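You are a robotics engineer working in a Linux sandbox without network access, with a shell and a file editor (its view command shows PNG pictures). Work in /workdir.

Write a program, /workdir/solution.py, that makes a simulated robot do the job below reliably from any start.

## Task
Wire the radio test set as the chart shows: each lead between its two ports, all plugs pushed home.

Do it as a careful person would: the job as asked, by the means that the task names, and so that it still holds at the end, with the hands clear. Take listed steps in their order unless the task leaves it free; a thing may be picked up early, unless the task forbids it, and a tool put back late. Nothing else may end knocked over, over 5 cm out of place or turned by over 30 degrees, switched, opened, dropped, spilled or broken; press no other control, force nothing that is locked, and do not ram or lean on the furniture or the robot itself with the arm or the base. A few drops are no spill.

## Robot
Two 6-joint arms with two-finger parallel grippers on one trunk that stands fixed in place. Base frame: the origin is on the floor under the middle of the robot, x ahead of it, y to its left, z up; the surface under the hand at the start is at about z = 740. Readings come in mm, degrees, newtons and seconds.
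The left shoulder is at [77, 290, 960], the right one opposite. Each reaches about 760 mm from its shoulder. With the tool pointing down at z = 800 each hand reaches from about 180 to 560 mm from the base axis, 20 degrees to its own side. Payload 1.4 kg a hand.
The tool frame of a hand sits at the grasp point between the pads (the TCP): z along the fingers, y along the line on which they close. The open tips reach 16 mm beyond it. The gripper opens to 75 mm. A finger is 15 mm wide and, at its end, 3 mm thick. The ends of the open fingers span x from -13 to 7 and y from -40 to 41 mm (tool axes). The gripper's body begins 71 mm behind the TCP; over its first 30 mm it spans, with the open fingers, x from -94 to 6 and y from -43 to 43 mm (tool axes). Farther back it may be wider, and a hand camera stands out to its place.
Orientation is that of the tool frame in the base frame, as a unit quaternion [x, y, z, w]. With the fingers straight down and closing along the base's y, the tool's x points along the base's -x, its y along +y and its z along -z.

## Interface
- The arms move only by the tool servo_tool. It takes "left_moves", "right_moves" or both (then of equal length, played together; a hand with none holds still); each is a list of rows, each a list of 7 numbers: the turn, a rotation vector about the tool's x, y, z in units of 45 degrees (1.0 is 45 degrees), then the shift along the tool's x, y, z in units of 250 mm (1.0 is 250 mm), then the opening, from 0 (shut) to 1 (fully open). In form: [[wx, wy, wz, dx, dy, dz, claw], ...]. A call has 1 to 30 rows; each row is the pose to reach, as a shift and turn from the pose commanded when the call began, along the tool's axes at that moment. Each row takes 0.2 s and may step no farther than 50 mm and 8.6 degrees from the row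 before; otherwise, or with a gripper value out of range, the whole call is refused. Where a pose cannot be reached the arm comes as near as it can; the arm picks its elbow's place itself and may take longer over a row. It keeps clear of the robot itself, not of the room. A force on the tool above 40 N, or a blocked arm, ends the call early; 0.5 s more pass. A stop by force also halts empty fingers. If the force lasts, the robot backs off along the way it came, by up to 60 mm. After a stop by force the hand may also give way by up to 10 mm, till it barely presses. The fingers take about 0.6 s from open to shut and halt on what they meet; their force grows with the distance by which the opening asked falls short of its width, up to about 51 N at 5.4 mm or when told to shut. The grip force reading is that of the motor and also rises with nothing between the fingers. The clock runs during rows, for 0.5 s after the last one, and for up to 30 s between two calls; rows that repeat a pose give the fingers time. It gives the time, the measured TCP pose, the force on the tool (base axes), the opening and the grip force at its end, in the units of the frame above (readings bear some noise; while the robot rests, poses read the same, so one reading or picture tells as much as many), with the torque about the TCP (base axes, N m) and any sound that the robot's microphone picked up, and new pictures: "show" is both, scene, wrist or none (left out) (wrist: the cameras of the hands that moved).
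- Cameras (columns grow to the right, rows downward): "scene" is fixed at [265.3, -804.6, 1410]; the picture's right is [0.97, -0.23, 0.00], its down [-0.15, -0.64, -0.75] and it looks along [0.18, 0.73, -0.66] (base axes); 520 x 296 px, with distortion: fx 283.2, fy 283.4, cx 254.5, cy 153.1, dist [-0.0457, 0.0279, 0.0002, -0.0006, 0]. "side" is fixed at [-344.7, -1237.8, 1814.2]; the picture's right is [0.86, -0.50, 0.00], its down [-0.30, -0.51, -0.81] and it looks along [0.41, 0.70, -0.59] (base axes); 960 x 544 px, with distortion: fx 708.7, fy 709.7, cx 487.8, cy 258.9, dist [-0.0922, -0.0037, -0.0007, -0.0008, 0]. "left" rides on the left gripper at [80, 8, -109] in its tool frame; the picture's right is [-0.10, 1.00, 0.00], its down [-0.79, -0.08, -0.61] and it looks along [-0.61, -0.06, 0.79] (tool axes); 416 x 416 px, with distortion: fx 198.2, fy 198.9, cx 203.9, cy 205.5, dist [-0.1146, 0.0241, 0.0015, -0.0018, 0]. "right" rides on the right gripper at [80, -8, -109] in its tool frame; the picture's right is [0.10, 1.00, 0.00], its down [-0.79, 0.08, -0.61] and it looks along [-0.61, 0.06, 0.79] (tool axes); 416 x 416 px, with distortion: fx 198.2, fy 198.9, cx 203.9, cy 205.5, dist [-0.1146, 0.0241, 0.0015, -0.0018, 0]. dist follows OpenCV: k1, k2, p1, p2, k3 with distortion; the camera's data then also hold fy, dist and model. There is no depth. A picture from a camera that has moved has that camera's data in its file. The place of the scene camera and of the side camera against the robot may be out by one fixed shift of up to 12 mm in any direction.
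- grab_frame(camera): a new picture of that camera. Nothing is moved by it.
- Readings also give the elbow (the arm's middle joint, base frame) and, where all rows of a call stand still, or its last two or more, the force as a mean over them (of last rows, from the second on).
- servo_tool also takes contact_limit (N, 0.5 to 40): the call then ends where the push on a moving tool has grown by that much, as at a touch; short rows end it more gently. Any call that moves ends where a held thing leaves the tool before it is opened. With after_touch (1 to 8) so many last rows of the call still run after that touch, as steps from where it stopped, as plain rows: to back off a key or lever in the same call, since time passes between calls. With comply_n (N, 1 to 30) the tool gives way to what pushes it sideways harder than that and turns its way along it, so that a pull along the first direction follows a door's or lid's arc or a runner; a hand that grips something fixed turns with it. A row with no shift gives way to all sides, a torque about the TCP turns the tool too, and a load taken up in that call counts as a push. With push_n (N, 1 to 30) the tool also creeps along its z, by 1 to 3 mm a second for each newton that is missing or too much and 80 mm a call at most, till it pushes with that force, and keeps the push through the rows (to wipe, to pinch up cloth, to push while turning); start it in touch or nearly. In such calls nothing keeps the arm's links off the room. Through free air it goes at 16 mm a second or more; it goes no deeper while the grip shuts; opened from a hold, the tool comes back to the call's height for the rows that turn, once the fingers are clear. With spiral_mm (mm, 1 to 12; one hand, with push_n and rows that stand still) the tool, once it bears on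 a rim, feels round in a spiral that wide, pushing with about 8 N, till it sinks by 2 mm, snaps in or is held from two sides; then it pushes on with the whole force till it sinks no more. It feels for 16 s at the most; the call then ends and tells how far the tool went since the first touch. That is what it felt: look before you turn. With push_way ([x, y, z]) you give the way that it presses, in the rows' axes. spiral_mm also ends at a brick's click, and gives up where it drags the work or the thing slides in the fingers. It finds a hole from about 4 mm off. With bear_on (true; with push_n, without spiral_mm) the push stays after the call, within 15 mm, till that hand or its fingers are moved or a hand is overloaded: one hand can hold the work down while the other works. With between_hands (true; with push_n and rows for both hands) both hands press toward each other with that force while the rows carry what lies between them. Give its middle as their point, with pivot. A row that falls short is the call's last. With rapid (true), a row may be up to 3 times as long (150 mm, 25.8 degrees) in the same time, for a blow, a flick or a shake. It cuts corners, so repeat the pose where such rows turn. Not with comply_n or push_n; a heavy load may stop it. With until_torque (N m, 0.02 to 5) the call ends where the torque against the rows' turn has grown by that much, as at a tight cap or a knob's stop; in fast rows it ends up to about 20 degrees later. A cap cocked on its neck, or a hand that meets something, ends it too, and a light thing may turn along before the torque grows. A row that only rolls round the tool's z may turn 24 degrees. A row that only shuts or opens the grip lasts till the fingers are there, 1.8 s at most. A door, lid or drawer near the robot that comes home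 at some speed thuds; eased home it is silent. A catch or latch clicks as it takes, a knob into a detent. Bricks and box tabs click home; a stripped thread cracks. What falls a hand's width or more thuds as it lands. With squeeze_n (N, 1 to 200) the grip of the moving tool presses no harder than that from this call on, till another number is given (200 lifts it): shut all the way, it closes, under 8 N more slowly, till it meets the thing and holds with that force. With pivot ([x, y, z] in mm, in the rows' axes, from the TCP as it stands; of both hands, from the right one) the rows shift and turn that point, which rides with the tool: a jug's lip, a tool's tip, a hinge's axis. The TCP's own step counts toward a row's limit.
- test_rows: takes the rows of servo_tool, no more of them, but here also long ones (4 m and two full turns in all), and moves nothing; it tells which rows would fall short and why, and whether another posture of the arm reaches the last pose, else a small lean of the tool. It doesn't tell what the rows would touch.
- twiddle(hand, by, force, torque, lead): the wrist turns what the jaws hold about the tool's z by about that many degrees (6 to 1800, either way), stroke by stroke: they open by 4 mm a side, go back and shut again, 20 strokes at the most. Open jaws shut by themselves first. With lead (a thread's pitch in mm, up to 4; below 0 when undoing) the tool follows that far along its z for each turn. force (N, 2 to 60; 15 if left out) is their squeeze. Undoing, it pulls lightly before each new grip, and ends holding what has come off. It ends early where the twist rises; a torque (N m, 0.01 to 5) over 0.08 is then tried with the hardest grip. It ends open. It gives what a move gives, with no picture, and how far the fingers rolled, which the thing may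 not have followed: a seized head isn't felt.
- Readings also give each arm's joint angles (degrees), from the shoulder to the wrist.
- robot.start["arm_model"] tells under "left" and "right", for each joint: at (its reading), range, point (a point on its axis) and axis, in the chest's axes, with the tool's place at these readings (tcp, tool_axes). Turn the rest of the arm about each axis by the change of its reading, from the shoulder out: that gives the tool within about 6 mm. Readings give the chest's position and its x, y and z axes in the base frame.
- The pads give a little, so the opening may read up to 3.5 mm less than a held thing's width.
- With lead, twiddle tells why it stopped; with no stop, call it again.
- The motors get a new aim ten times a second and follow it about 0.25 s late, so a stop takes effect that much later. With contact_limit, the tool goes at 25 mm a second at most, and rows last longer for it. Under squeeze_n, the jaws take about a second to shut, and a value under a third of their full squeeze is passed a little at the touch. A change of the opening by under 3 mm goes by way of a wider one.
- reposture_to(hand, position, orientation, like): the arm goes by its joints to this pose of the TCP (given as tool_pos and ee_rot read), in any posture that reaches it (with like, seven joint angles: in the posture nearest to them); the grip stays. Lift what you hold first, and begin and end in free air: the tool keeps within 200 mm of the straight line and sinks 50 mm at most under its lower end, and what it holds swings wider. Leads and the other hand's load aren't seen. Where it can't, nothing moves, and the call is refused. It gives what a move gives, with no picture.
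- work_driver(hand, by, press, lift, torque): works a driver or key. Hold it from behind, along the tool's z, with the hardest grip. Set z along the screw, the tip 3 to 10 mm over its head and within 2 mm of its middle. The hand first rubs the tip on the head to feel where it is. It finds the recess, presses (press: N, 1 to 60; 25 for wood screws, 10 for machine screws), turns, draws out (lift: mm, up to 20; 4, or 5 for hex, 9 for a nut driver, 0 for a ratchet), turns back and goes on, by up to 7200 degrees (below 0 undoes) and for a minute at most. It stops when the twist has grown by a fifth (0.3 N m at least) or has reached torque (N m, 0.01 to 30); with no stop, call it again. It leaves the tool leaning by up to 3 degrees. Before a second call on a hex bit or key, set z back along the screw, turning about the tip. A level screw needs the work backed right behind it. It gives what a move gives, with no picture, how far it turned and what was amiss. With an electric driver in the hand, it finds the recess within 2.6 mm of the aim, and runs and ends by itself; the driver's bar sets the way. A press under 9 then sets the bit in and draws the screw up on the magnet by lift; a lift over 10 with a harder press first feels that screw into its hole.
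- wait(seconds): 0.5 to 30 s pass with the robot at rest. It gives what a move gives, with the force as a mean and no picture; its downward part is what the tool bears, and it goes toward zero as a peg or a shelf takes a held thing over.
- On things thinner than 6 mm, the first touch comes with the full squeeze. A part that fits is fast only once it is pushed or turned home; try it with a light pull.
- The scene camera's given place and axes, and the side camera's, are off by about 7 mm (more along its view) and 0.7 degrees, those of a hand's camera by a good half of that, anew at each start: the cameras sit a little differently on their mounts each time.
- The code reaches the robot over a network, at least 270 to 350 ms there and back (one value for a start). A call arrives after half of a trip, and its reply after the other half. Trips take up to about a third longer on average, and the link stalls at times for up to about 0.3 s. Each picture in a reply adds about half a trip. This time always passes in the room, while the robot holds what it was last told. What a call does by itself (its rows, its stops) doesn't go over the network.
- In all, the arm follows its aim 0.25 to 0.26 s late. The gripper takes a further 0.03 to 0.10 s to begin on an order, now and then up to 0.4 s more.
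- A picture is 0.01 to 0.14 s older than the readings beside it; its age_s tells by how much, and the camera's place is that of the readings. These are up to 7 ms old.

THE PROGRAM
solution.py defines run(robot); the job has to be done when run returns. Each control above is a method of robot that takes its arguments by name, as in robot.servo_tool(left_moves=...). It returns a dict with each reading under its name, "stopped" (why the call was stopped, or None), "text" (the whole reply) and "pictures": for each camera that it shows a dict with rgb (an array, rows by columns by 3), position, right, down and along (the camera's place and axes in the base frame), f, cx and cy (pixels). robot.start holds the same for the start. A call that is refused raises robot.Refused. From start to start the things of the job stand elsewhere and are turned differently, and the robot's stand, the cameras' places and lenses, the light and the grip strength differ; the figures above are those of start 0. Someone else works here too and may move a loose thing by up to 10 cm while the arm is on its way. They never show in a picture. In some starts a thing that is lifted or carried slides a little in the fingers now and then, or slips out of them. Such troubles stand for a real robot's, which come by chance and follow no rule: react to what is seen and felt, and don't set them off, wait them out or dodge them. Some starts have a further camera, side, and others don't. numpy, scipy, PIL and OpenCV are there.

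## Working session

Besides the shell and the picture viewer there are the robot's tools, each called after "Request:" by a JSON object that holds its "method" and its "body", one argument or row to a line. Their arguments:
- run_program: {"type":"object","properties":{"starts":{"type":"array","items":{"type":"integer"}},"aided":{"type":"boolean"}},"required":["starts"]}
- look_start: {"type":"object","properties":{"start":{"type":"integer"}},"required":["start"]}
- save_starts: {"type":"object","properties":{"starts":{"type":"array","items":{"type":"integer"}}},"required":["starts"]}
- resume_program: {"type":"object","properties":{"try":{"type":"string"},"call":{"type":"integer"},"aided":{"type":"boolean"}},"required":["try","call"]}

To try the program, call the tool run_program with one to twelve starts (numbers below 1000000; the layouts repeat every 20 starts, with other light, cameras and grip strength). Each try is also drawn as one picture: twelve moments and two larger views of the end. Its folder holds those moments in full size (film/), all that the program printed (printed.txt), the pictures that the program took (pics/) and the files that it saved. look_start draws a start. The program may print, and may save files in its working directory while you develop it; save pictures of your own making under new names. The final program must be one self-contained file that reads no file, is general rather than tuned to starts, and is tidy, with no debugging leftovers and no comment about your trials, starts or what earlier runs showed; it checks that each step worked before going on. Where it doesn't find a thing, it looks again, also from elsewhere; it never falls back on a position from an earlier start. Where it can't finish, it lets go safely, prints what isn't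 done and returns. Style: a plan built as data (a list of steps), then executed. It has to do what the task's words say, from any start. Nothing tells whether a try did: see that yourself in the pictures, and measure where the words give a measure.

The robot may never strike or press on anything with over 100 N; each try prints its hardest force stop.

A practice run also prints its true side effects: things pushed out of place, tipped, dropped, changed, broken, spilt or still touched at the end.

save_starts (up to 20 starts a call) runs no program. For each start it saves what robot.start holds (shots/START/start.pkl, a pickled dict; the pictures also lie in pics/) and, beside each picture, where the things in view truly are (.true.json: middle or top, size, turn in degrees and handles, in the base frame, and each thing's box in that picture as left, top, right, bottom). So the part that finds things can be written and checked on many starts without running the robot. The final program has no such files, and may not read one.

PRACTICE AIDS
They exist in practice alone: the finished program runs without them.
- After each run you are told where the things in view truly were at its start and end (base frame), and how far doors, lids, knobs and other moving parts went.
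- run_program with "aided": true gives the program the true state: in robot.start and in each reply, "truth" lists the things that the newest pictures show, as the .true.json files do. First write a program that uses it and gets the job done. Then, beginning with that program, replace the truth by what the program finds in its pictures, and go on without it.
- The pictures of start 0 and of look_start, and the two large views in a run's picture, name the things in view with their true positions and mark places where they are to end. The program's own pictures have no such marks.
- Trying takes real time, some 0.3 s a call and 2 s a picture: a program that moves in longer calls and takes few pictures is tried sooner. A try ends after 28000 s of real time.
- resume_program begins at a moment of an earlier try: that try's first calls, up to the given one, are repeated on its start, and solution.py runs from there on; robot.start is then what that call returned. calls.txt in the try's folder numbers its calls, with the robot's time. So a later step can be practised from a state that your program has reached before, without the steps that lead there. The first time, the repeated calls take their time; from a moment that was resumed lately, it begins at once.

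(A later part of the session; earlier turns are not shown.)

```bash
cd /workdir; cat src/3_arm.py
```

```text
# ------------------------------------------------------------------ where things and hands really are

JOINTS = [0, 1, 3, 4, 5, 6]
# An arm's errors, usual value and spread: joint zeros, sag under gravity and gear play (rad),
# the hand against its wrist and the arm's foot against the floor (mm and rad).
ERROR_USUAL = np.r_[np.zeros(6), np.radians([.3, .3, 2.5, .8]), np.radians([-.13, -.11, -.05]),
                    np.zeros(6), 0, 0, -3, np.radians([.2, -1.1])]
ERROR_SPREAD = np.r_[np.radians([1, 1, 1, 2.5, 2, 1.5]), np.radians([.7, .5, 1, 1]), np.radians([.05] * 3),
                     6, 3, 8, np.radians([1, 1, 2]), 12, 4, 5, np.radians([.4, .5])]
WOBBLE = np.r_[.5, .5, .35, np.radians([.15] * 3)]    # what these leave unexplained in one picture


class Scene:
    """A running estimate of the two arms' errors and the three units' places."""

    def __init__(self):
        n = len(ERROR_USUAL)
        self.slot = {"left": slice(0, n), "right": slice(n, 2 * n)}
        self.slot.update({name: slice(2 * n + 3 * k, 2 * n + 3 * k + 3) for k, name in enumerate(UNITS)})
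        self.state = np.r_[ERROR_USUAL, ERROR_USUAL, np.zeros(9)]
        self.knowledge = np.diag(np.r_[ERROR_SPREAD, ERROR_SPREAD, [30, 30, 5] * 3] ** -2.0)
        self.found = []
        self.plugged = set()
        self.popped = False     # whether a plug was heard to come out

    def face(self, name):
        return face_pose(self.state[self.slot[name]])

    def port(self, port):
        name, label = port
        return self.face(name) @ pose((0, UNITS[name].offset(label), PORT_HEIGHT))

    def seat(self, colour, port):
        """The pose of a plug that is home in a port."""
        return self.port(port) @ pose((-SHAPES[colour].shoulder, 0, 0))

    def seats(self, colour):
        """The poses of those plugs of a lead that are plugged in."""
        return [self.seat(colour, port) for port in CHART[colour] if port in self.plugged]

    def strung(self):
        """The leads that hang from ports."""
        return [colour for colour in CHART if self.seats(colour)]

    def room(self, points):
        """How far points lie in front of the row of units."""
        room = np.full(len(points), 1000.0)
        for name in self.found:
            local = carry(inverse(self.face(name)), points)
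            room = np.minimum(room, np.maximum(-local[:, 0], np.abs(local[:, 1]) - UNITS[name].width / 2))
        return room

    def room_at(self, frame):
        return self.room(frame[None, :3, 3])[0]

    def on_mat(self, points):
        x, y, _ = carry(inverse(self.expected("switch")), points).T
        return (self.room(points) > 3) & (points[:, 0] > 150) & (x < 70) & (np.abs(y) < 650)

    def mark_units(self, view):
        slices = [carry(self.face(name), edges(box((x, x + 50), (-unit.width / 2, unit.width / 2), (1, unit.height))))
                  for name, unit in UNITS.items() if name in self.found for x in (0, 50, 100)]
        view.units = view.silhouette(slices)

    def clearance(self, points):
        """How far points keep from the units and from the plugs in them."""
        least = 1000.0
        for name in self.found:
            unit, local = UNITS[name], carry(inverse(self.face(name)), points)
            boxes = [((0, -unit.width / 2, 0), (260, unit.width / 2, unit.height)), *unit.fittings]
            boxes += [((-45, unit.offset(label) - 8, 22), (0, unit.offset(label) + 8, 39))
                      for label in unit.ports if (name, label) in self.plugged]
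            for low, high in boxes:
                beyond = np.maximum(np.array(low) - local, local - np.array(high))
                least = min(least, (np.linalg.norm(np.maximum(beyond, 0), axis=1)
                                    + np.minimum(beyond.max(1), 0)).min())
        return least

    def explain(self, view, marks, noise):
        """The state, its certainty and the hand's wobble that go best with these marks."""
        arm, n = view.arm, len(self.state)
        start = np.r_[self.state, np.zeros(6)]
        prior = np.diag(np.r_[np.zeros(n), WOBBLE ** -2.0])
        prior[:n, :n] = self.knowledge
        names = np.array([name for name, _, _ in marks])
        points, seen = (np.array([mark[k] for mark in marks]) for k in (1, 2))
        own = self.slot[arm.side]
        state = start.copy()
        for tolerance in (30, 3, 1, .6):
            def camera_at(errors):
                return arm.camera(view.joints, view.slack, errors) @ nudge(state[n:])

            camera = camera_at(state[own])
            _, by_error = slopes(lambda e: twist_of(inverse(camera) @ camera_at(e)), state[own], ERROR_SPREAD / 1e3)
            slope, misses = np.zeros((len(marks), 2, n + 6)), np.zeros((len(marks), 2))
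            for name in set(names):
                mine, slot = names == name, self.slot[name]
                pixels, by = slopes(lambda v: view.project(carry(face_pose(v[6:]), points[mine]), camera @ nudge(v[:6])),
                                    np.r_[np.zeros(6), state[slot]], np.r_[TWIST_STEP, .01, .01, .01])
                misses[mine] = seen[mine] - pixels
                slope[mine, :, own], slope[mine, :, slot], slope[mine, :, n:] = \
                    by[..., :6] @ by_error, by[..., 6:], by[..., :6]
            weight = np.repeat(1 / (1 + (misses ** 2).sum(1) / (4 * noise * tolerance) ** 2) ** 2, 2) / noise ** 2
            slope = slope.reshape(-1, n + 6)
            knowledge = prior + (slope.T * weight) @ slope
            state += np.linalg.solve(knowledge, (slope.T * weight) @ misses.ravel() + prior @ (start - state))
        view.pose = camera_at(state[own])
        view.agreeing = list(names[np.linalg.norm(misses, axis=1) < 3 * noise])
        knowledge = knowledge[:n, :n] - knowledge[:n, n:] @ np.linalg.solve(knowledge[n:, n:], knowledge[n:, :n])
        return state[:n], knowledge, state[n:]

    def expected(self, name):
        """Where a unit's face should be, going by what has been found."""
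        known = name if name in self.found else self.found[0]
        return self.face(known) @ pose((0, UNITS[name].beside - UNITS[known].beside, 0))

    def search(self, view, name, widely):
        """Look for a unit all over the picture or about its place in the row."""
        if widely:
            xs, y, span = range(400, 660, 14), UNITS[name].beside - 20, 220
        else:
            x, y, _ = self.expected(name)[:3, 3]
            xs, span = x + np.arange(-42, 43, 14), 46
            ends = view.project(carry(self.expected(name), [(0, -70, 42), (0, 70, 42)]))
            if not view.inside(ends, 5).all() or np.linalg.norm(ends[0] - ends[1]) < 75:
                return
        tilts = [0] if view.arm.placed else np.arange(-7.5, 8, 2.5)
        match, place, marks = search_face(view, name, xs, y, span, tilts)
        if match < (.8 if widely else .65):
            return
        before = self.state.copy(), self.knowledge, list(self.found)
        if name not in self.found:
            self.state[self.slot[name]] = place
            self.found.append(name)
        self.state, self.knowledge, _ = self.explain(view, marks, 2.5)
        if len(find_marks(view, name, self.face(name), 7)) >= len(UNITS[name].ports) + 1:
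            view.arm.placed = True
        else:
            self.state, self.knowledge, self.found = before
            view.arm.predict(view)

    def learn(self, view, reaches):
        """Set the view's pose right by the lettering in it, and keep what that teaches."""
        learnt = None
        for reach in reaches:
            marks = [mark for name in self.found for mark in find_marks(view, name, self.face(name), reach)]
            if len(marks) >= 2:
                learnt = self.explain(view, marks, .25)
        if len(view.agreeing) >= 2:
            self.state, self.knowledge, view.arm.wobble = learnt
        else:
            view.arm.predict(view)


# ------------------------------------------------------------------ the arms

FRICTION = np.radians([.3, .95, .75, .8, .65, .5])      # by how much a joint trails its command
STIFFNESS = np.array([80, 80, 80, 10, 10, 10]) * 1e3    # N mm per radian
GEAR_PLAY = np.radians(.12)
MOST_BIAS = np.radians(1.2)


def meets_stand(hand, spare):
    x, y, z = carry(hand, HAND).T
    return ((x < 177 + spare) & (np.abs(y) < 465 + spare) & (z < 900)).any()


def line(start, end, pace, turn=6.0):
    """Poses along the straight way, at most so many millimetres and degrees apart."""
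    twist = twist_of(inverse(start) @ end)
    count = int(np.ceil(max(np.linalg.norm(twist[:3]) / pace, np.degrees(np.linalg.norm(twist[3:])) / turn, .01)))
    return [start @ nudge(twist * (k + 1) / count) for k in range(count)]


class Arm:
    """One arm. Goals and the tool's pose are true ones; joints and commands are as it reads them."""

    def __init__(self, robot, side, scene):
        self.robot, self.side, self.scene = robot, side, scene
        start = robot.start
        model = start["arm_model"][side]
        chest = pose(start["chest position"])
        chest[:3, :3] = Rotation.from_matrix(np.array(start["chest axes"]).T).as_matrix()
        self.points = carry(chest, np.array(model["point"])[JOINTS])
        self.axes = np.array(model["axis"])[JOINTS] @ chest[:3, :3].T
        self.axes /= np.linalg.norm(self.axes, axis=1, keepdims=True)
        self.limits = np.radians(model["range"])[JOINTS]
        self.command = self.home = np.radians(model["at"])[JOINTS]
        self.home_tool = self.read_pose(start)
        self.mount = inverse(self.home_tool) @ camera_pose(start["pictures"][side])
        self.tool_in_camera = inverse(self.mount)
        self.friction = FRICTION
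        self.bias = self.usual_bias = np.zeros(6)   # by how much the joints rest beside their commands
        self.slack = np.zeros(6)
        self.wobble = np.zeros(6)
        self.placed = False     # whether the lettering has told where the hand truly is
        self.adrift = False     # whether a stop has left the commanded pose uncertain
        self.claw = 75.0
        self.heard = ""
        self.read(start)

    def read_pose(self, reply):
        result = pose(reply[f"{self.side}_tool_pos"])
        result[:3, :3] = Rotation.from_quat(reply[f"{self.side}_ee_rot"]).as_matrix()
        return result

    def read(self, reply):
        self.reply = reply
        angles = np.radians(reply[f"{self.side}_joint angles"])[JOINTS]
        self.joints = self.invert(self.nominal, self.read_pose(reply), angles)
        self.opening = reply[f"{self.side}_grip_width"]
        self.force = np.array(reply.get(f"{self.side}_mean force", reply[f"{self.side}_wrist_force"]))

    # -- kinematics

    def chain(self, joints):
        """The tool's pose as the arm reckons it, and each joint's axis and a point on it."""
        frame, axes, points = np.eye(4), [], []
        for axis, point, angle in zip(self.axes, self.points, joints - self.home):
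            axes.append(frame[:3, :3] @ axis)
            points.append(carry(frame, point))
            turn = np.eye(4)
            turn[:3, :3] = cv2.Rodrigues(axis * angle)[0]
            turn[:3, 3] = point - turn[:3, :3] @ point
            frame = frame @ turn
        return frame @ self.home_tool, np.array(axes), np.array(points)

    def nominal(self, joints):
        return self.chain(joints)[0]

    def camera(self, joints, slack, errors):
        zeros, sag, play, hand, foot = np.split(errors, [6, 10, 13, 19])
        tool, axes, points = self.chain(joints)
        weight = carry(tool, (-45, 0, -150))
        loads = np.array([(weight + points[2] + points[3]) / 3, (weight + points[3]) / 2, weight, weight])
        arms = loads - points[1:5]
        true = joints + zeros
        true[1:5] += sag * (arms[:, 0] * axes[1:5, 1] - arms[:, 1] * axes[1:5, 0]) / 300
        true[[0, 4, 5]] += play * slack[[0, 4, 5]]
        stand = pose(self.points[0]) @ nudge(np.r_[foot, 0]) @ pose(-self.points[0])
        return stand @ self.nominal(true) @ nudge(hand) @ self.mount

    def true(self, joints):
        errors = self.scene.state[self.scene.slot[self.side]]
        return self.camera(joints, self.slack, errors) @ nudge(self.wobble) @ self.tool_in_camera

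    @property
    def tool(self):
        return self.true(self.joints)

    def invert(self, forward, goal, joints):
        for _ in range(25):
            tool = forward(joints)
            miss = np.r_[goal[:3, 3] - tool[:3, 3], twist_of(goal @ inverse(tool))[3:]]
            if np.abs(miss / TWIST_STEP).max() < 1:
                break
            _, axes, points = self.chain(joints)
            slope = np.c_[np.cross(axes, tool[:3, 3] - points) / 300, axes].T
            step = np.linalg.solve(slope.T @ slope + 1e-4 * np.eye(6), slope.T @ (miss / [300, 300, 300, 1, 1, 1]))
            joints = joints + step * min(1, .5 / np.abs(step).max())
        return joints

    def reaches(self, goal, spare=0.0):
        """Whether the arm gets to a goal clear of its limits and the robot's stand, with some millimetres to spare."""
        wrist = carry(goal, (-45, 0, -240)) - self.points[0]
        swing = np.arctan2(wrist[1], wrist[0])
        roll = np.radians(wrapped(heading(goal @ hand_pose()) - np.degrees(swing)))
        joints = self.invert(self.true, goal, np.array([-swing, .4, 2, 0, np.pi / 2, roll]))
        limits = self.limits + np.radians([[50, -75], [60, 0], [28, 0], [0, 0], [0, 0], [0, 0]])
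        margin = np.degrees(min((joints - limits[:, 0]).min(), (limits[:, 1] - joints).min()))
        return (gap(self.true(joints), goal) < 1 and margin > 5 + spare / 2
                and not meets_stand(self.nominal(joints), spare))

    # -- motion

    def send(self, commands, **options):
        """Command these joint angles, a row each. Tells whether the arm went through them all."""
        poses = [self.nominal(self.command)]
        for command in commands:
            poses += line(poses[-1], self.nominal(command), 48, 8.3)
        self.heard = ""
        while True:
            rows = [twist_of(inverse(poses[0]) @ each) for each in poses[1:31]]
            rows = [[*map(float, np.r_[row[3:] / np.radians(45), row[:3] / 250]), self.claw / 75] for row in rows]
            poses = poses[len(rows):]
            self.read(self.robot.servo_tool(**{f"{self.side}_moves": rows}, **(options if len(poses) == 1 else {})))
            self.heard += str(self.reply.get("heard", ""))
            self.scene.popped |= "pop" in self.heard
            if self.reply["stopped"] or "out of reach" in self.reply["text"]:
                self.command, self.adrift = self.joints, True
                note(self, "STOP", self.reply["text"].split("out of reach")[-1][:120] if "out of reach" in self.reply["text"] else "")  # dev
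                return False
            if len(poses) == 1:
                self.command = commands[-1]
                return True

    def anchor(self):
        """Command the present pose outright, since rows count from the commanded one."""
        command = self.joints + self.usual_bias
        goal = self.nominal(command)
        try:
            self.read(self.robot.reposture_to(hand=self.side, position=goal[:3, 3].tolist(),
                                              orientation=Rotation.from_matrix(goal[:3, :3]).as_quat().tolist(),
                                              like=list(self.reply[f"{self.side}_joint angles"])))
        except self.robot.Refused:
            note(self, "ANCHOR refused")  # dev
            return
        self.command, self.bias, self.adrift = command, self.usual_bias, bool(self.reply["stopped"])

    def follow(self, goals, rest=2, pushes=None, touch=False, idle=0.0, **options):
        """Pass through goals, leading each joint by its friction and by what it yields to a push.

        A joint that would turn by less than idle degrees is left as it is.
        """
        if self.adrift:
            self.anchor()
        path = [self.joints]
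        for goal in goals:
            path.append(self.invert(self.true, goal, path[-1]))
        path = np.where(np.ptp(path, axis=0) < np.radians(idle), path[0], path)
        far = np.abs(path[-1] - path[0]).max() > .15
        if far:
            self.bias = self.usual_bias
        lead = before = np.clip(self.command - self.joints - self.bias, -self.friction, self.friction)
        slack, commands = self.slack, []
        for k, (joints, step) in enumerate(zip(path[1:], np.diff(path, axis=0))):
            lead = np.clip(lead + 12 * step, -self.friction, self.friction)
            slack = np.clip(slack + step / GEAR_PLAY, -1, 1)
            commands.append(joints + self.bias + lead)
            if pushes is not None:
                tool, axes, points = self.chain(joints)
                commands[-1] += np.cross(axes, tool[:3, 3] - points) @ pushes[k] / STIFFNESS
        whole = self.send(commands + commands[-1:] * rest, **options)
        moved = self.joints - path[0]
        self.slack = np.where(np.abs(moved) > 4 * GEAR_PLAY, slack, np.clip(self.slack + moved / GEAR_PLAY, -1, 1))
        if rest > 1 and not (touch or self.adrift) and np.abs(path[-1] - self.joints).max() < .035:
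            self.learn_friction(path[-1] - self.joints, lead, far | (lead * before < 0))
        return whole

    def learn_friction(self, short, lead, turned):
        """Learn from how far the joints fell short at the end of a free move."""
        driven = np.where(np.abs(lead) > .9 * self.friction, np.sign(lead), 0)
        lag = short * driven * turned
        self.friction = np.clip(self.friction + np.where(lag > 0, .1, .18) * lag, .5 * FRICTION, 2 * FRICTION)
        trail = self.command - self.joints - self.bias
        explained = np.where(driven, driven * self.friction, np.clip(trail, -self.friction, self.friction))
        self.bias = np.clip(self.bias + trail - explained, -MOST_BIAS, MOST_BIAS)
        self.usual_bias = .85 * self.usual_bias + .15 * self.bias

    def move(self, *goals, pace=32.0, **options):
        """Go straight from goal to goal, and ease into the last."""
        poses = [self.tool]
        for goal in goals:
            poses += line(poses[-1], goal, pace)
        last = twist_of(inverse(poses[-1]) @ poses[-2])
        easing = [poses[-1] @ nudge(last * share) for share in (.4, .12)] if gap(*poses[-2:]) > 5 else []
        return self.follow(poses[1:-1] + easing + poses[-1:], **options)

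    def creep(self, goal, point, pace=5.0, **options):
        """Bring a point of the tool to its goal near by, sparing joints that would have to turn back."""
        wanted = self.invert(self.true, goal, self.joints) - self.joints
        tool, axes, points = self.chain(self.joints)
        effect = np.c_[np.cross(axes, carry(tool, point) - points), 50 * axes].T
        trail = (self.command - self.joints - self.bias) / self.friction
        plans = []
        for moving in product((0, 1), repeat=6):
            step = np.linalg.lstsq(effect * moving, effect @ wanted, rcond=None)[0]
            doubt = np.where(np.sign(step) * trail > .9, .08, .45) * self.friction * moving
            plans.append((np.sum((effect @ (step - wanted)) ** 2) + np.sum((effect * doubt) ** 2), step))
        step = min(plans, key=lambda plan: plan[0])[1]
        count = int(np.linalg.norm(effect @ step) / pace) + 1
        return self.follow([self.true(self.joints + step * (k + 1) / count) for k in range(count)], **options)

    def settle(self, goal, point, tolerance, pace=5.0):
        """Creep on till a point of the tool is within a tolerance (ahead, to the left, up) of its goal."""
        for _ in range(4):
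            if (np.abs(self.miss(goal, point)) < tolerance).all() or not self.creep(goal, point, pace):
                break

    def miss(self, goal, point):
        """By how much a point of the tool is off its goal: ahead, to the left and up."""
        return (carry(self.tool, point) - carry(goal, point)) @ pose(yaw=heading(goal @ hand_pose()))[:3, :3]

    def grip(self, opening):
        self.claw = float(opening)
        return self.send([self.command] * 2)

    # -- sight

    def picture(self):
        if self.side not in self.reply.get("pictures", {}):
            self.send([self.command], show="wrist")
        view = View(self.reply["pictures"][self.side])
        view.joints = self.invert(self.nominal, view.pose @ inverse(self.mount), self.joints)
        view.arm, view.slack, view.opening = self, self.slack, self.opening
        return view

    def predict(self, view):
        """Give a view the pose that the readings lead one to expect."""
        self.wobble = np.zeros(6)
        view.pose = self.camera(view.joints, view.slack, self.scene.state[self.scene.slot[self.side]])
        view.mark_hand(self.tool_in_camera, view.opening)
        view.agreeing = []

    def look(self):
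        """The newest picture, with its true pose."""
        view = self.picture()
        self.predict(view)
        self.scene.learn(view, (6,))
        self.scene.mark_units(view)
        return view
```

```bash
cd /workdir; sed -n 1,400p src/4_job.py
```

```text
# ------------------------------------------------------------------ ways to take a plug

WORK_LEAN = 48.0    # with this lean the camera clears the mat and the fingers clear a unit's face
WORK = hand_pose((-14, 0, 9.6), 0, WORK_LEAN)   # the hand on a plug that it is to plug in
FINGERTIP = (0, 0, 16)
FINGER_SIDE = np.array([(x, 0, z) for z in range(16, -36, -1) for x in np.linspace(-6 - .75 * (16 - z), 6, 12)])
SPRING = 48.0       # by so many degrees at most a cable turns its plug back when that is let go
DROOP = 1.2         # by so many degrees a plug's nose hangs down in the fingers


@dataclass(frozen=True)
class Grip:
    """A way to take a plug: to plug it in ("work"), or to "drag", "tow" or "lift" it to a better place."""
    kind: str
    cost: float         # for its awkwardness and for what is in the fingers' way
    spot: np.ndarray    # the place taken, in the plug's frame
    hand: np.ndarray    # the hand's pose in the plug's frame
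    width: float        # of what it takes
    span: tuple         # from where to where about the spot the fingers would catch a hanging lead
    retreat: float = 0.0    # how far the plug is drawn back from under a lead before it is lifted


# The hand moves as if to put the plug at a place; the plug, which follows its cable too, comes to rest near it.
Move = namedtuple("Move", "cost place rest")
Choice = namedtuple("Choice", "cost arm grip move")


def finger_span(lean, height):
    """From where to where about its tip a finger reaches below some height."""
    xs, _, zs = carry(hand_pose(lean=lean), FINGER_SIDE - FINGERTIP).T
    xs = xs[zs < zs.min() + height]
    return xs.min() - 3, xs.max() + 3


def obstruction(around, spot, lean, width, span, rise=0.0):
    """A cost for what lies or hangs where the open fingers come down."""
    frame = around.plug @ spot
    return (3 * around.area(around.low, frame, *finger_span(lean, 4), width + 12, 3) * (.1 if rise else 1)
            + 3 * around.area(around.tall, frame, *finger_span(lean, 16), width + 18, 12)
            + 3 * around.hung(frame, *span, width + 11) + .45 * around.hung(frame, *finger_span(lean, 28), width + 24))


def raising(around, grip, kind):
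    """A grip as one for taking the plug up: at once, or after drawing it back from under a lead."""
    over_nose, behind = around.hung(around.plug, 7, 28, 16), around.hung(around.plug, -46, -14, 27)
    return [replace(grip, kind=kind, cost=grip.cost + more, retreat=retreat)
            for retreat, more in ((0, 3 * over_nose), (35, 10 + .3 * over_nose + behind))]


def working_grips(around):
    """The ways to take a plug for plugging it in."""
    spot, span = pose((-2, 0, 0)), (-11, 9)
    return raising(around, Grip("work", obstruction(around, spot, WORK_LEAN, 16, span), spot, WORK, 16, span), "work")


def pinch(lean, rise=0.0):
    """The hand's pose with its fingertips just over the mat, under a frame at the height of a lying plug."""
    hand = hand_pose(lean=lean) @ pose((0, 0, -16))
    return shifted(hand, (0, 0, MAT_Z + 1.4 + rise - PLUG_Z - carry(hand, FINGER_SIDE)[:, 2].min()))


def shifting_grips(around, lifting):
    """The ways to take a plug, by its body or its cable, for moving it to a better place."""
    spots = [("drag", pose((x, 0, 0)), 16, abs(x)) for x in (0, 7, -7)]
    for k, frame in enumerate(around.cable[1:]):
        frame = inverse(around.plug) @ frame
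        spots.append(("drag" if k < 2 else "tow", pose((*frame[:2, 3], 0), heading(frame)), 4.5, 40 + 4 * k))
    grips = []
    for (kind, frame, width, cost), lean, turn in product(spots, (4, 18, 33, 48), (0, 180)):
        spot, span = frame @ pose(yaw=turn), finger_span(lean, 18)
        for rise in (0, 3.5) if width == 16 and lean < 20 else (0,):
            awkwardness = 45 + cost + abs(lean - 15) / 3 + turn / 9 + 5 * rise
            total = awkwardness + obstruction(around, spot, lean, width, span, rise)
            grips.append(Grip(kind, total, spot, spot @ pinch(lean, rise), width, span))
            grips += raising(around, grips[-1], "lift") if lifting and width == 16 else []
    return grips


def level(plug):
    return pose((*plug[:2, 3], PLUG_Z), heading(plug))


def hover(hand):
    return shifted(hand @ pose((0, 0, -8)), (0, 0, 30))


# ------------------------------------------------------------------ ways to move a plug


def leave(around, place, cost):
    """The move that leaves a plug at a place, where its cable turns it back."""
    cable, plug = around.cable[:7], around.plug
    anchor = carry(cable[-1], (10 * len(cable) - 80, 0, 0))[:2]
    pull = place[:2, 3] - anchor
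    bend = wrapped(bearing(plug[:2, 3] - anchor) - heading(plug)) * np.exp(-gap(place, plug) / 100)
    spring = np.clip(wrapped(bearing(pull) - bend - heading(place)), -SPRING, SPRING)
    return Move(cost + .5 * max(0, 70 - np.linalg.norm(pull)), place, place @ pose(yaw=spring))


def drags(around, target):
    """Short moves along the mat, with or without a turn toward the port."""
    plug, moves = around.plug, []
    turn = wrapped(heading(target) - heading(plug))
    for shift, share in product(grid(6) * 18, (0, 1, 1.5) if abs(turn) > 25 else (0,)):
        place = pose(plug[:3, 3] + (*shift, 0), heading(plug) + np.clip(share * turn, -130, 130))
        move = leave(around, place, .25 * np.linalg.norm(shift) + 4 * share)
        if shift.any() or abs(wrapped(heading(move.rest) - heading(plug))) > 25:
            moves.append(move)
    return moves


def tows(around, grip, seats):
    """Pulls on the cable. The more of it there is between hand and plug, the more the plug swings into its wake."""
    hold, length, moves = around.plug @ grip.spot, np.linalg.norm(grip.spot[:3, 3]), []
    for shift in np.c_[grid(6) * 22, np.zeros(13 ** 2)]:
        way, end = np.linalg.norm(shift), shifted(hold, shift)
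        angle = wrapped(bearing(-shift) - bearing((around.plug - hold)[:, 3]))
        if way > 40 and abs(angle) < 75 and all(
                gap(hold, seat) > 110 and gap(end, seat) < max(gap(hold, seat), 365 - length) for seat in seats):
            left = 2 * np.degrees(np.arctan(np.tan(np.radians(angle / 2)) * np.exp(-way / length)))
            swing = (angle - left) * np.clip((length - 50) / 60, 0, 1)
            rest = pose(end[:3, 3], swing) @ shifted(around.plug, -hold[:3, 3])
            passing = max(around.hung(each, -12, 12, 14) for each in line(around.plug, rest, 15, 90))
            moves.append(Move(.25 * way + .2 * abs(angle) + .4 * passing, shifted(around.plug, shift), rest))
    return moves


def lifts(around, site, target):
    """Moves over the other leads to the front of the port, where a further view shows the site."""
    moves = [leave(around, level(target @ pose((-x, y, 0))), 45 + .1 * abs(y))
             for x, y in product(range(60, 170, 18), range(-108, 109, 18))]
    return [move._replace(cost=move.cost + .7 * site.hung(move.rest, -70, -26, 12))
            for move in moves if gap(move.place, around.plug) > 50]


def hindrance(around, grip, place):
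    """A cost for what the fingers brush on their way along the mat, and for turning a plug by its cable."""
    lever = max(np.linalg.norm(grip.spot[:3, 3]) - 20, 0)
    return .03 * lever * abs(wrapped(heading(place) - heading(around.plug))) + sum(
        around.hung(each @ grip.spot, *grip.span, grip.width + 18)
        + .1 * around.area(around.tall, each, -20, 25, 24, 12) for each in line(around.plug, place, 15, 40))


def weariness(done, kind, plug):
    """A cost for yet another move, and a greater one for doing again what has left a plug lying as it was."""
    in_vain = [earlier for earlier, old in done if gap(old, plug) < 25 and abs(heading(inverse(old) @ plug)) < 20]
    return 25 * sum("work" not in (earlier, kind) for earlier, _ in done) + 70 * in_vain.count(kind)


# ------------------------------------------------------------------ the work

AIMS = ((0, 3.5), (0, 5), (1.7, 5), (-1.7, 5), (0, 2), (0, 7))    # where to feel for a port: to its left and above it
PUSHES = ((15, 0), (21, 2.5))   # newtons, and the degrees by which the plug is rocked meanwhile
MOST_SLANT = 11.0   # a hand that is pitched up farther at a port has its camera on the mat
CARRY_Z = MAT_Z + 64    # a hand at this height takes a plug over the other leads
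LEAD_REACH = 335.0  # how far from its port a lead's other plug can lie
OVERHUNG = .4       # a plug that a lead will hang over more nearly than this is moved beforehand
RISKY = 400.0   # a grasp that costs more is likely to catch another lead
GRASPS = 7          # for one plug, before the others get their turn
ROUNDS = 7


class Job:
    """The steps of the work. Each tells whether it went well."""

    def __init__(self, robot):
        self.scene = Scene()
        self.arms = {side: Arm(robot, side, self.scene) for side in ("left", "right")}
        self.parked = set()
        self.loose = {colour: [] for colour in CHART}   # where loose plugs were last seen
        self.attempts = []      # where the hand has tried to take things, twice if in vain
        self.pressed = set()    # the ports whose plugs have been pushed in again
        self.proud = []         # the ports whose plugs were last seen to stand out
        self.crowding = Counter()   # how much the second lead lies in the way of the first one's plugs

    # -- getting about

    def clearance(self, hand):
        return self.scene.clearance(carry(hand, HAND))

    def can_go(self, arm, hand, spare=8.0):
        """Whether a hand gets to a pose and keeps clear of the units there, with some millimetres to spare."""
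        return (arm.placed and not meets_stand(hand, spare - 20)
                and self.clearance(hand) > 3 + spare and arm.reaches(hand, spare))

    def arms_for(self, y, habit=120):
        """The arms, the nearer first; the one at work counts as so much nearer."""
        return sorted(self.arms.values(), key=lambda arm: abs(arm.points[0, 1] - y) + habit * (arm.side in self.parked))

    def arms_at(self, colour, port):
        """The arms that can plug into a port."""
        seat = self.scene.seat(colour, port)
        return [arm for arm in self.arms_for(seat[1, 3], 30) if arm.placed and
                all(arm.reaches(seat @ pose((x, 0, 0), 0, tilt) @ WORK) for x, tilt in ((12, 0), (-23, 9)))]

    def travel(self, arm, goal, **options):
        """Move the empty hand, over the units if need be and with the other arm out of the way."""
        for other in self.arms:
            if other != arm.side:
                self.park(other)
        self.parked.discard(arm.side)
        return arm.move(*self.route(arm.tool, goal), **options)

    def route(self, start, goal):
        needed = min(12, self.clearance(start) - 1, self.clearance(goal) - 1)
        for lift in (None, 0, 30, 70, 120):
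            way = [start, goal]
            if lift is not None:
                z = max(start[2, 3], goal[2, 3]) + lift
                way[1:1] = [shifted(end, (-.3 * (z - end[2, 3]), 0, z - end[2, 3])) for end in way if z > end[2, 3]]
            if all(self.clearance(hand) > needed for a, b in zip(way, way[1:]) for hand in line(a, b, 12)):
                break
        return way[1:]

    def park(self, side):
        arm = self.arms[side]
        rest = hand_pose((310, np.sign(arm.points[0, 1]) * 470, 960), 0, 10)
        for _ in range(2):
            if side not in self.parked:
                arm.move(*self.route(arm.tool, rest), rest=0)
                if gap(arm.tool, rest) < 60:
                    self.parked.add(side)
        return side in self.parked

    def look_down(self, spot, heights=(825, 890)):
        """A view from above of a spot on the mat, or None if no hand gets there."""
        for back, lean in ((5, 5), (45, 15), (-45, 0), (100, 30)):
            for z in heights:
                hand = hand_pose((spot[0] - back, spot[1], z + lean), 0, lean)
                for arm in self.arms_for(spot[1]):
                    if self.can_go(arm, hand):
                        arm.claw = JAW
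                        self.travel(arm, hand, show="wrist")
                        return arm.look()
        return None

    # -- finding things

    def survey(self, side):
        """Find the units, and from them and its own fingers where this hand truly is."""
        arm, scene, out = self.arms[side], self.scene, 1 if side == "left" else -1
        wanted = {"switch", "analyser" if out > 0 else "chamber"}
        views = []
        for x, y, z, yaw in ((370, 170, 850, 0), (370, 350, 850, -15), (370, 10, 850, 10),
                             (350, 90, 880, 0), (380, 260, 830, -25), (350, 430, 880, 0), (350, -60, 880, 0)):
            if len(views) >= 3 and arm.placed and wanted <= set(scene.found):
                break
            self.travel(arm, hand_pose((x, out * y - 20, z), out * yaw, 40), rest=3, show="wrist")
            views.append(arm.picture())
            if len(views) == 3:
                arm.tool_in_camera = find_tool(views, arm.tool_in_camera, arm.opening)
            for view in views if len(views) >= 3 else []:
                if view.hand is None or len(view.agreeing) < 2:
                    arm.predict(view)
                    for name in UNITS:
                        if not arm.placed or name not in scene.found:
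                            scene.search(view, name, not scene.found)
                    if arm.placed:
                        scene.learn(view, (7, 4))
        note(arm, "survey", side, [len(view.agreeing) for view in views], scene.found, scene.state[-9:])  # dev
        return arm.placed and wanted <= set(scene.found)

    def take_stock(self):
        """Note the loose plugs, and which leads lie in the way of which."""
        for y in (-320, -100, 100, 320):
            view = self.look_down(carry(self.scene.face("switch"), (-115, y, 0)), (875, 830))
            for colour in CHART if view else ():
                for plug in self.sightings(view, colour, .55):
                    if len(self.loose[colour]) < 2 and all(gap(plug, other) > 25 for other in self.loose[colour]):
                        self.loose[colour].append(plug)
                        around = Surroundings(view, colour, plug)
                        for other, mask in around.leads.items():
                            self.crowding[colour, other] += min(around.area(mask, plug, -15, 10, 36, 3) / 40, 1)
        note(None, "stock", {c: [brief(p) for p in self.loose[c]] for c in CHART}, {k: round(v, 1) for k, v in self.crowding.items() if v > .1})  # dev
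        return all(len(plugs) == 2 for plugs in self.loose.values())

    def sightings(self, view, colour, least):
        """The loose plugs of a lead in a view, the surest first."""
        seats = self.scene.seats(colour)
        found = sorted(find_plugs(view, colour, self.scene.on_mat), key=lambda each: -each[1])
        view.fits = [round(float(fit), 2) for _, fit in found]  # dev
        return [level(plug) for plug, fit in found if fit > least and
                all(gap(plug, seat) < 470 and np.linalg.norm(view.project(plug[:3, 3]) - view.project(seat[:3, 3])) > 10
                    for seat in seats)][:2 - len(seats)]

    def pick_out(self, colour, port):
        """Of a lead's loose plugs, the one that goes to this port without crossing the cable."""
        outer = max if port == CHART[colour][0] else min
        return outer(self.loose[colour], key=lambda plug: plug[1, 3], default=None)

    def lookouts(self, colour):
        """Spots on the mat about which a lead may lie, the likeliest first."""
        middle = np.mean([self.scene.port(end)[:3, 3] for end in CHART[colour]], axis=0) - (100, 0, 0)
        spots = [self.scene.face("switch") @ pose((x, y, 0)) for x in (-70, -190) for y in range(-480, 481, 160)]
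        spots = [spot[:3, 3] for spot in spots if all(gap(spot, seat) < 430 for seat in self.scene.seats(colour))]
        return sorted(spots, key=lambda spot: np.linalg.norm(spot - middle))

    def locate(self, colour, port):
        """Find the plug for a port and what lies about it, searching the mat if it is not where it was."""
        spots = self.lookouts(colour)
        for tries in range(len(spots) + 3):
            plug = self.pick_out(colour, port)
            if plug is None and not spots:
                break
            spot = spots.pop(0) if plug is None else plug[:3, 3]
            view = self.look_down(spot, (825, 890) if plug is not None else (875, 830))
            seen = self.sightings(view, colour, .45 if tries < 3 else .33) if view else []
            if view and plug is not None and all(gap(plug, new) > 45 for new in seen):
                partly_hidden, fit = fit_plug(view, colour, plug, ON_MAT, 4)
                seen += [level(partly_hidden)] if fit > .3 else []
                view.fits.append(("again", round(float(fit), 2)))  # dev
            unseen = [old for old in self.loose[colour]
                      if np.linalg.norm(old[:2, 3] - spot[:2]) > 130 and all(gap(old, new) > 45 for new in seen)]
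            self.loose[colour] = (seen + unseen)[:2 - len(self.scene.seats(colour))]
            plug = self.pick_out(colour, port)
            view and note(view.arm, "locate", len(view.agreeing), view.fits, [brief(p) for p in self.loose[colour]])  # dev
            if any(plug is new for new in seen) and (np.linalg.norm(plug[:2, 3] - spot[:2]) < 50 or tries > 3):
                return Surroundings(view, colour, plug)
        return None

    # -- taking a plug and laying it down

    def staleness(self, hand):
        """A cost for trying a grasp that is much like earlier ones."""
        apart = [np.r_[carry(hand, FINGERTIP) - carry(old, FINGERTIP), 25 * twist_of(inverse(old) @ hand)[3:]]
                 for old in self.attempts if gap(old, hand) < 30]
        return sum(45 * np.exp(-each @ each / 9 ** 2) for each in apart)

    def choose(self, around, colour, port, done=(), coming=()):
        """The best way to take a plug, and where to move it if it isn't plugged in at once.

        What has been done with it so far counts. With leads coming, it is only moved out of their way.
        """
        grips = shifting_grips(around, not coming) + ([] if coming else working_grips(around))
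        costs = [grip.cost + self.staleness(around.plug @ grip.hand) + weariness(done, grip.kind, around.plug)
                 for grip in grips]
        plugging = self.arms_at(colour, port)
        choices, tried, known = [], Counter(), {}
        for cost, grip in sorted(zip(costs, grips), key=lambda each: each[0]):
            hand, sort = around.plug @ grip.hand, (grip.kind, *grip.spot[:2, 3])
            if any(choice.cost <= cost + 20 * (grip.kind != "work") for choice in choices) or tried[sort] >= 3:
                continue
            stations = hand, hover(hand), hover(around.plug @ pose((-grip.retreat, 0, 0)) @ grip.hand)
            arm = next((arm for arm in (plugging if grip.kind == "work" else self.arms_for(hand[1, 3]))
                        if all(self.can_go(arm, station, 0) for station in stations)), None)
            if arm and grip.kind == "work":
                choices.append(Choice(cost, arm, grip, None))
            elif arm:
                tried[sort] += 1
                key = sort if grip.kind == "tow" else grip.kind
                if key not in known:
                    known[key] = self.good_moves(around, grip, colour, port, coming)
                ways = [(cost + move.cost + (grip.kind != "lift" and hindrance(around, grip, move.place)), move)
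                        for move in known[key]]
                choices += [next((Choice(total, arm, grip, move) for total, move in sorted(ways, key=lambda way: way[0])
                                  if self.can_carry(arm, grip, around.plug, move.place)), Choice(np.inf, *[None] * 3))]
        return min((choice for choice in choices if choice.arm), key=lambda choice: choice.cost, default=None)

    def good_moves(self, around, grip, colour, port, coming):
        """The moves with a grip after which a plug would lie free and handy for plugging in, with their costs."""
        site, target, seats = around, self.scene.port(port), self.scene.seats(colour)
        if grip.kind == "lift":
            view = self.look_down(carry(target, (-100, 0, 0)))
            site = view and Surroundings(view, colour)
            moves = lifts(around, site, target) if site else []
        else:
            moves = drags(around, target) if grip.kind == "drag" else tows(around, grip, seats)
        rated = [Move(cost + site.crowding(rest) + self.bother(colour, port, around.plug, rest, coming), place, rest)
                 for cost, place, rest in moves if self.scene.room_at(rest) > 55 and rest[0, 3] > 300
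                 and all(gap(rest, seat) < max(290, gap(around.plug, seat)) for seat in seats)]
        plugging, handy, others = self.arms_at(colour, port), [], []
        for move in sorted(rated, key=lambda move: move.cost)[:250 if grip.kind == "drag" else 40]:
            if any(self.can_go(arm, hover(move.rest @ WORK)) and self.can_go(arm, move.rest @ WORK) for arm in plugging):
                handy.append(move)
            else:
                others.append(move._replace(cost=move.cost + (70 if coming else 140)))
            if len(handy) == 30:
                break
        return handy + others[:15]

    def bother(self, colour, port, plug, rest, coming):
        """A cost for how awkwardly a plug that is moved to some rest would lie for its way to the port."""
        target = self.scene.port(port)
        # A plug that is taken from within a lead's bow to a port beyond it winds its own cable round that lead.
        foreign = [lead for lead in (*coming, *self.scene.strung())
                   if lead != colour and not self.encloses([lead], target)]
        cost = 60 * self.encloses(foreign, rest) + 250 * self.overhang(coming, rest)
        cost += sum(200 * np.exp(-(gap(rest, other) / 45) ** 2) for other in self.loose[colour] if gap(other, plug) > 1)
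        for seat in self.scene.seats(colour):   # beyond its other end's port it would lie across its own cable
            before, after = (np.sign((target - seat)[1, 3]) * (each - seat)[1, 3] for each in (plug, rest))
            cost += 2 * max(0, min(before, 40) - after)
        return cost + .05 * gap(rest, target) + .4 * abs(wrapped(heading(rest) - heading(target)))

    def can_carry(self, arm, grip, plug, place):
        way = [hover(place)] if grip.kind == "lift" else line(plug, place, 15, 20)
        return self.can_go(arm, place @ grip.hand, 0) and all(
            self.scene.clearance(np.vstack([carry(each @ grip.hand, HAND), carry(each, (27, 0, 0))])) > 2
            for each in way)

    def close_on(self, arm, goal):
```

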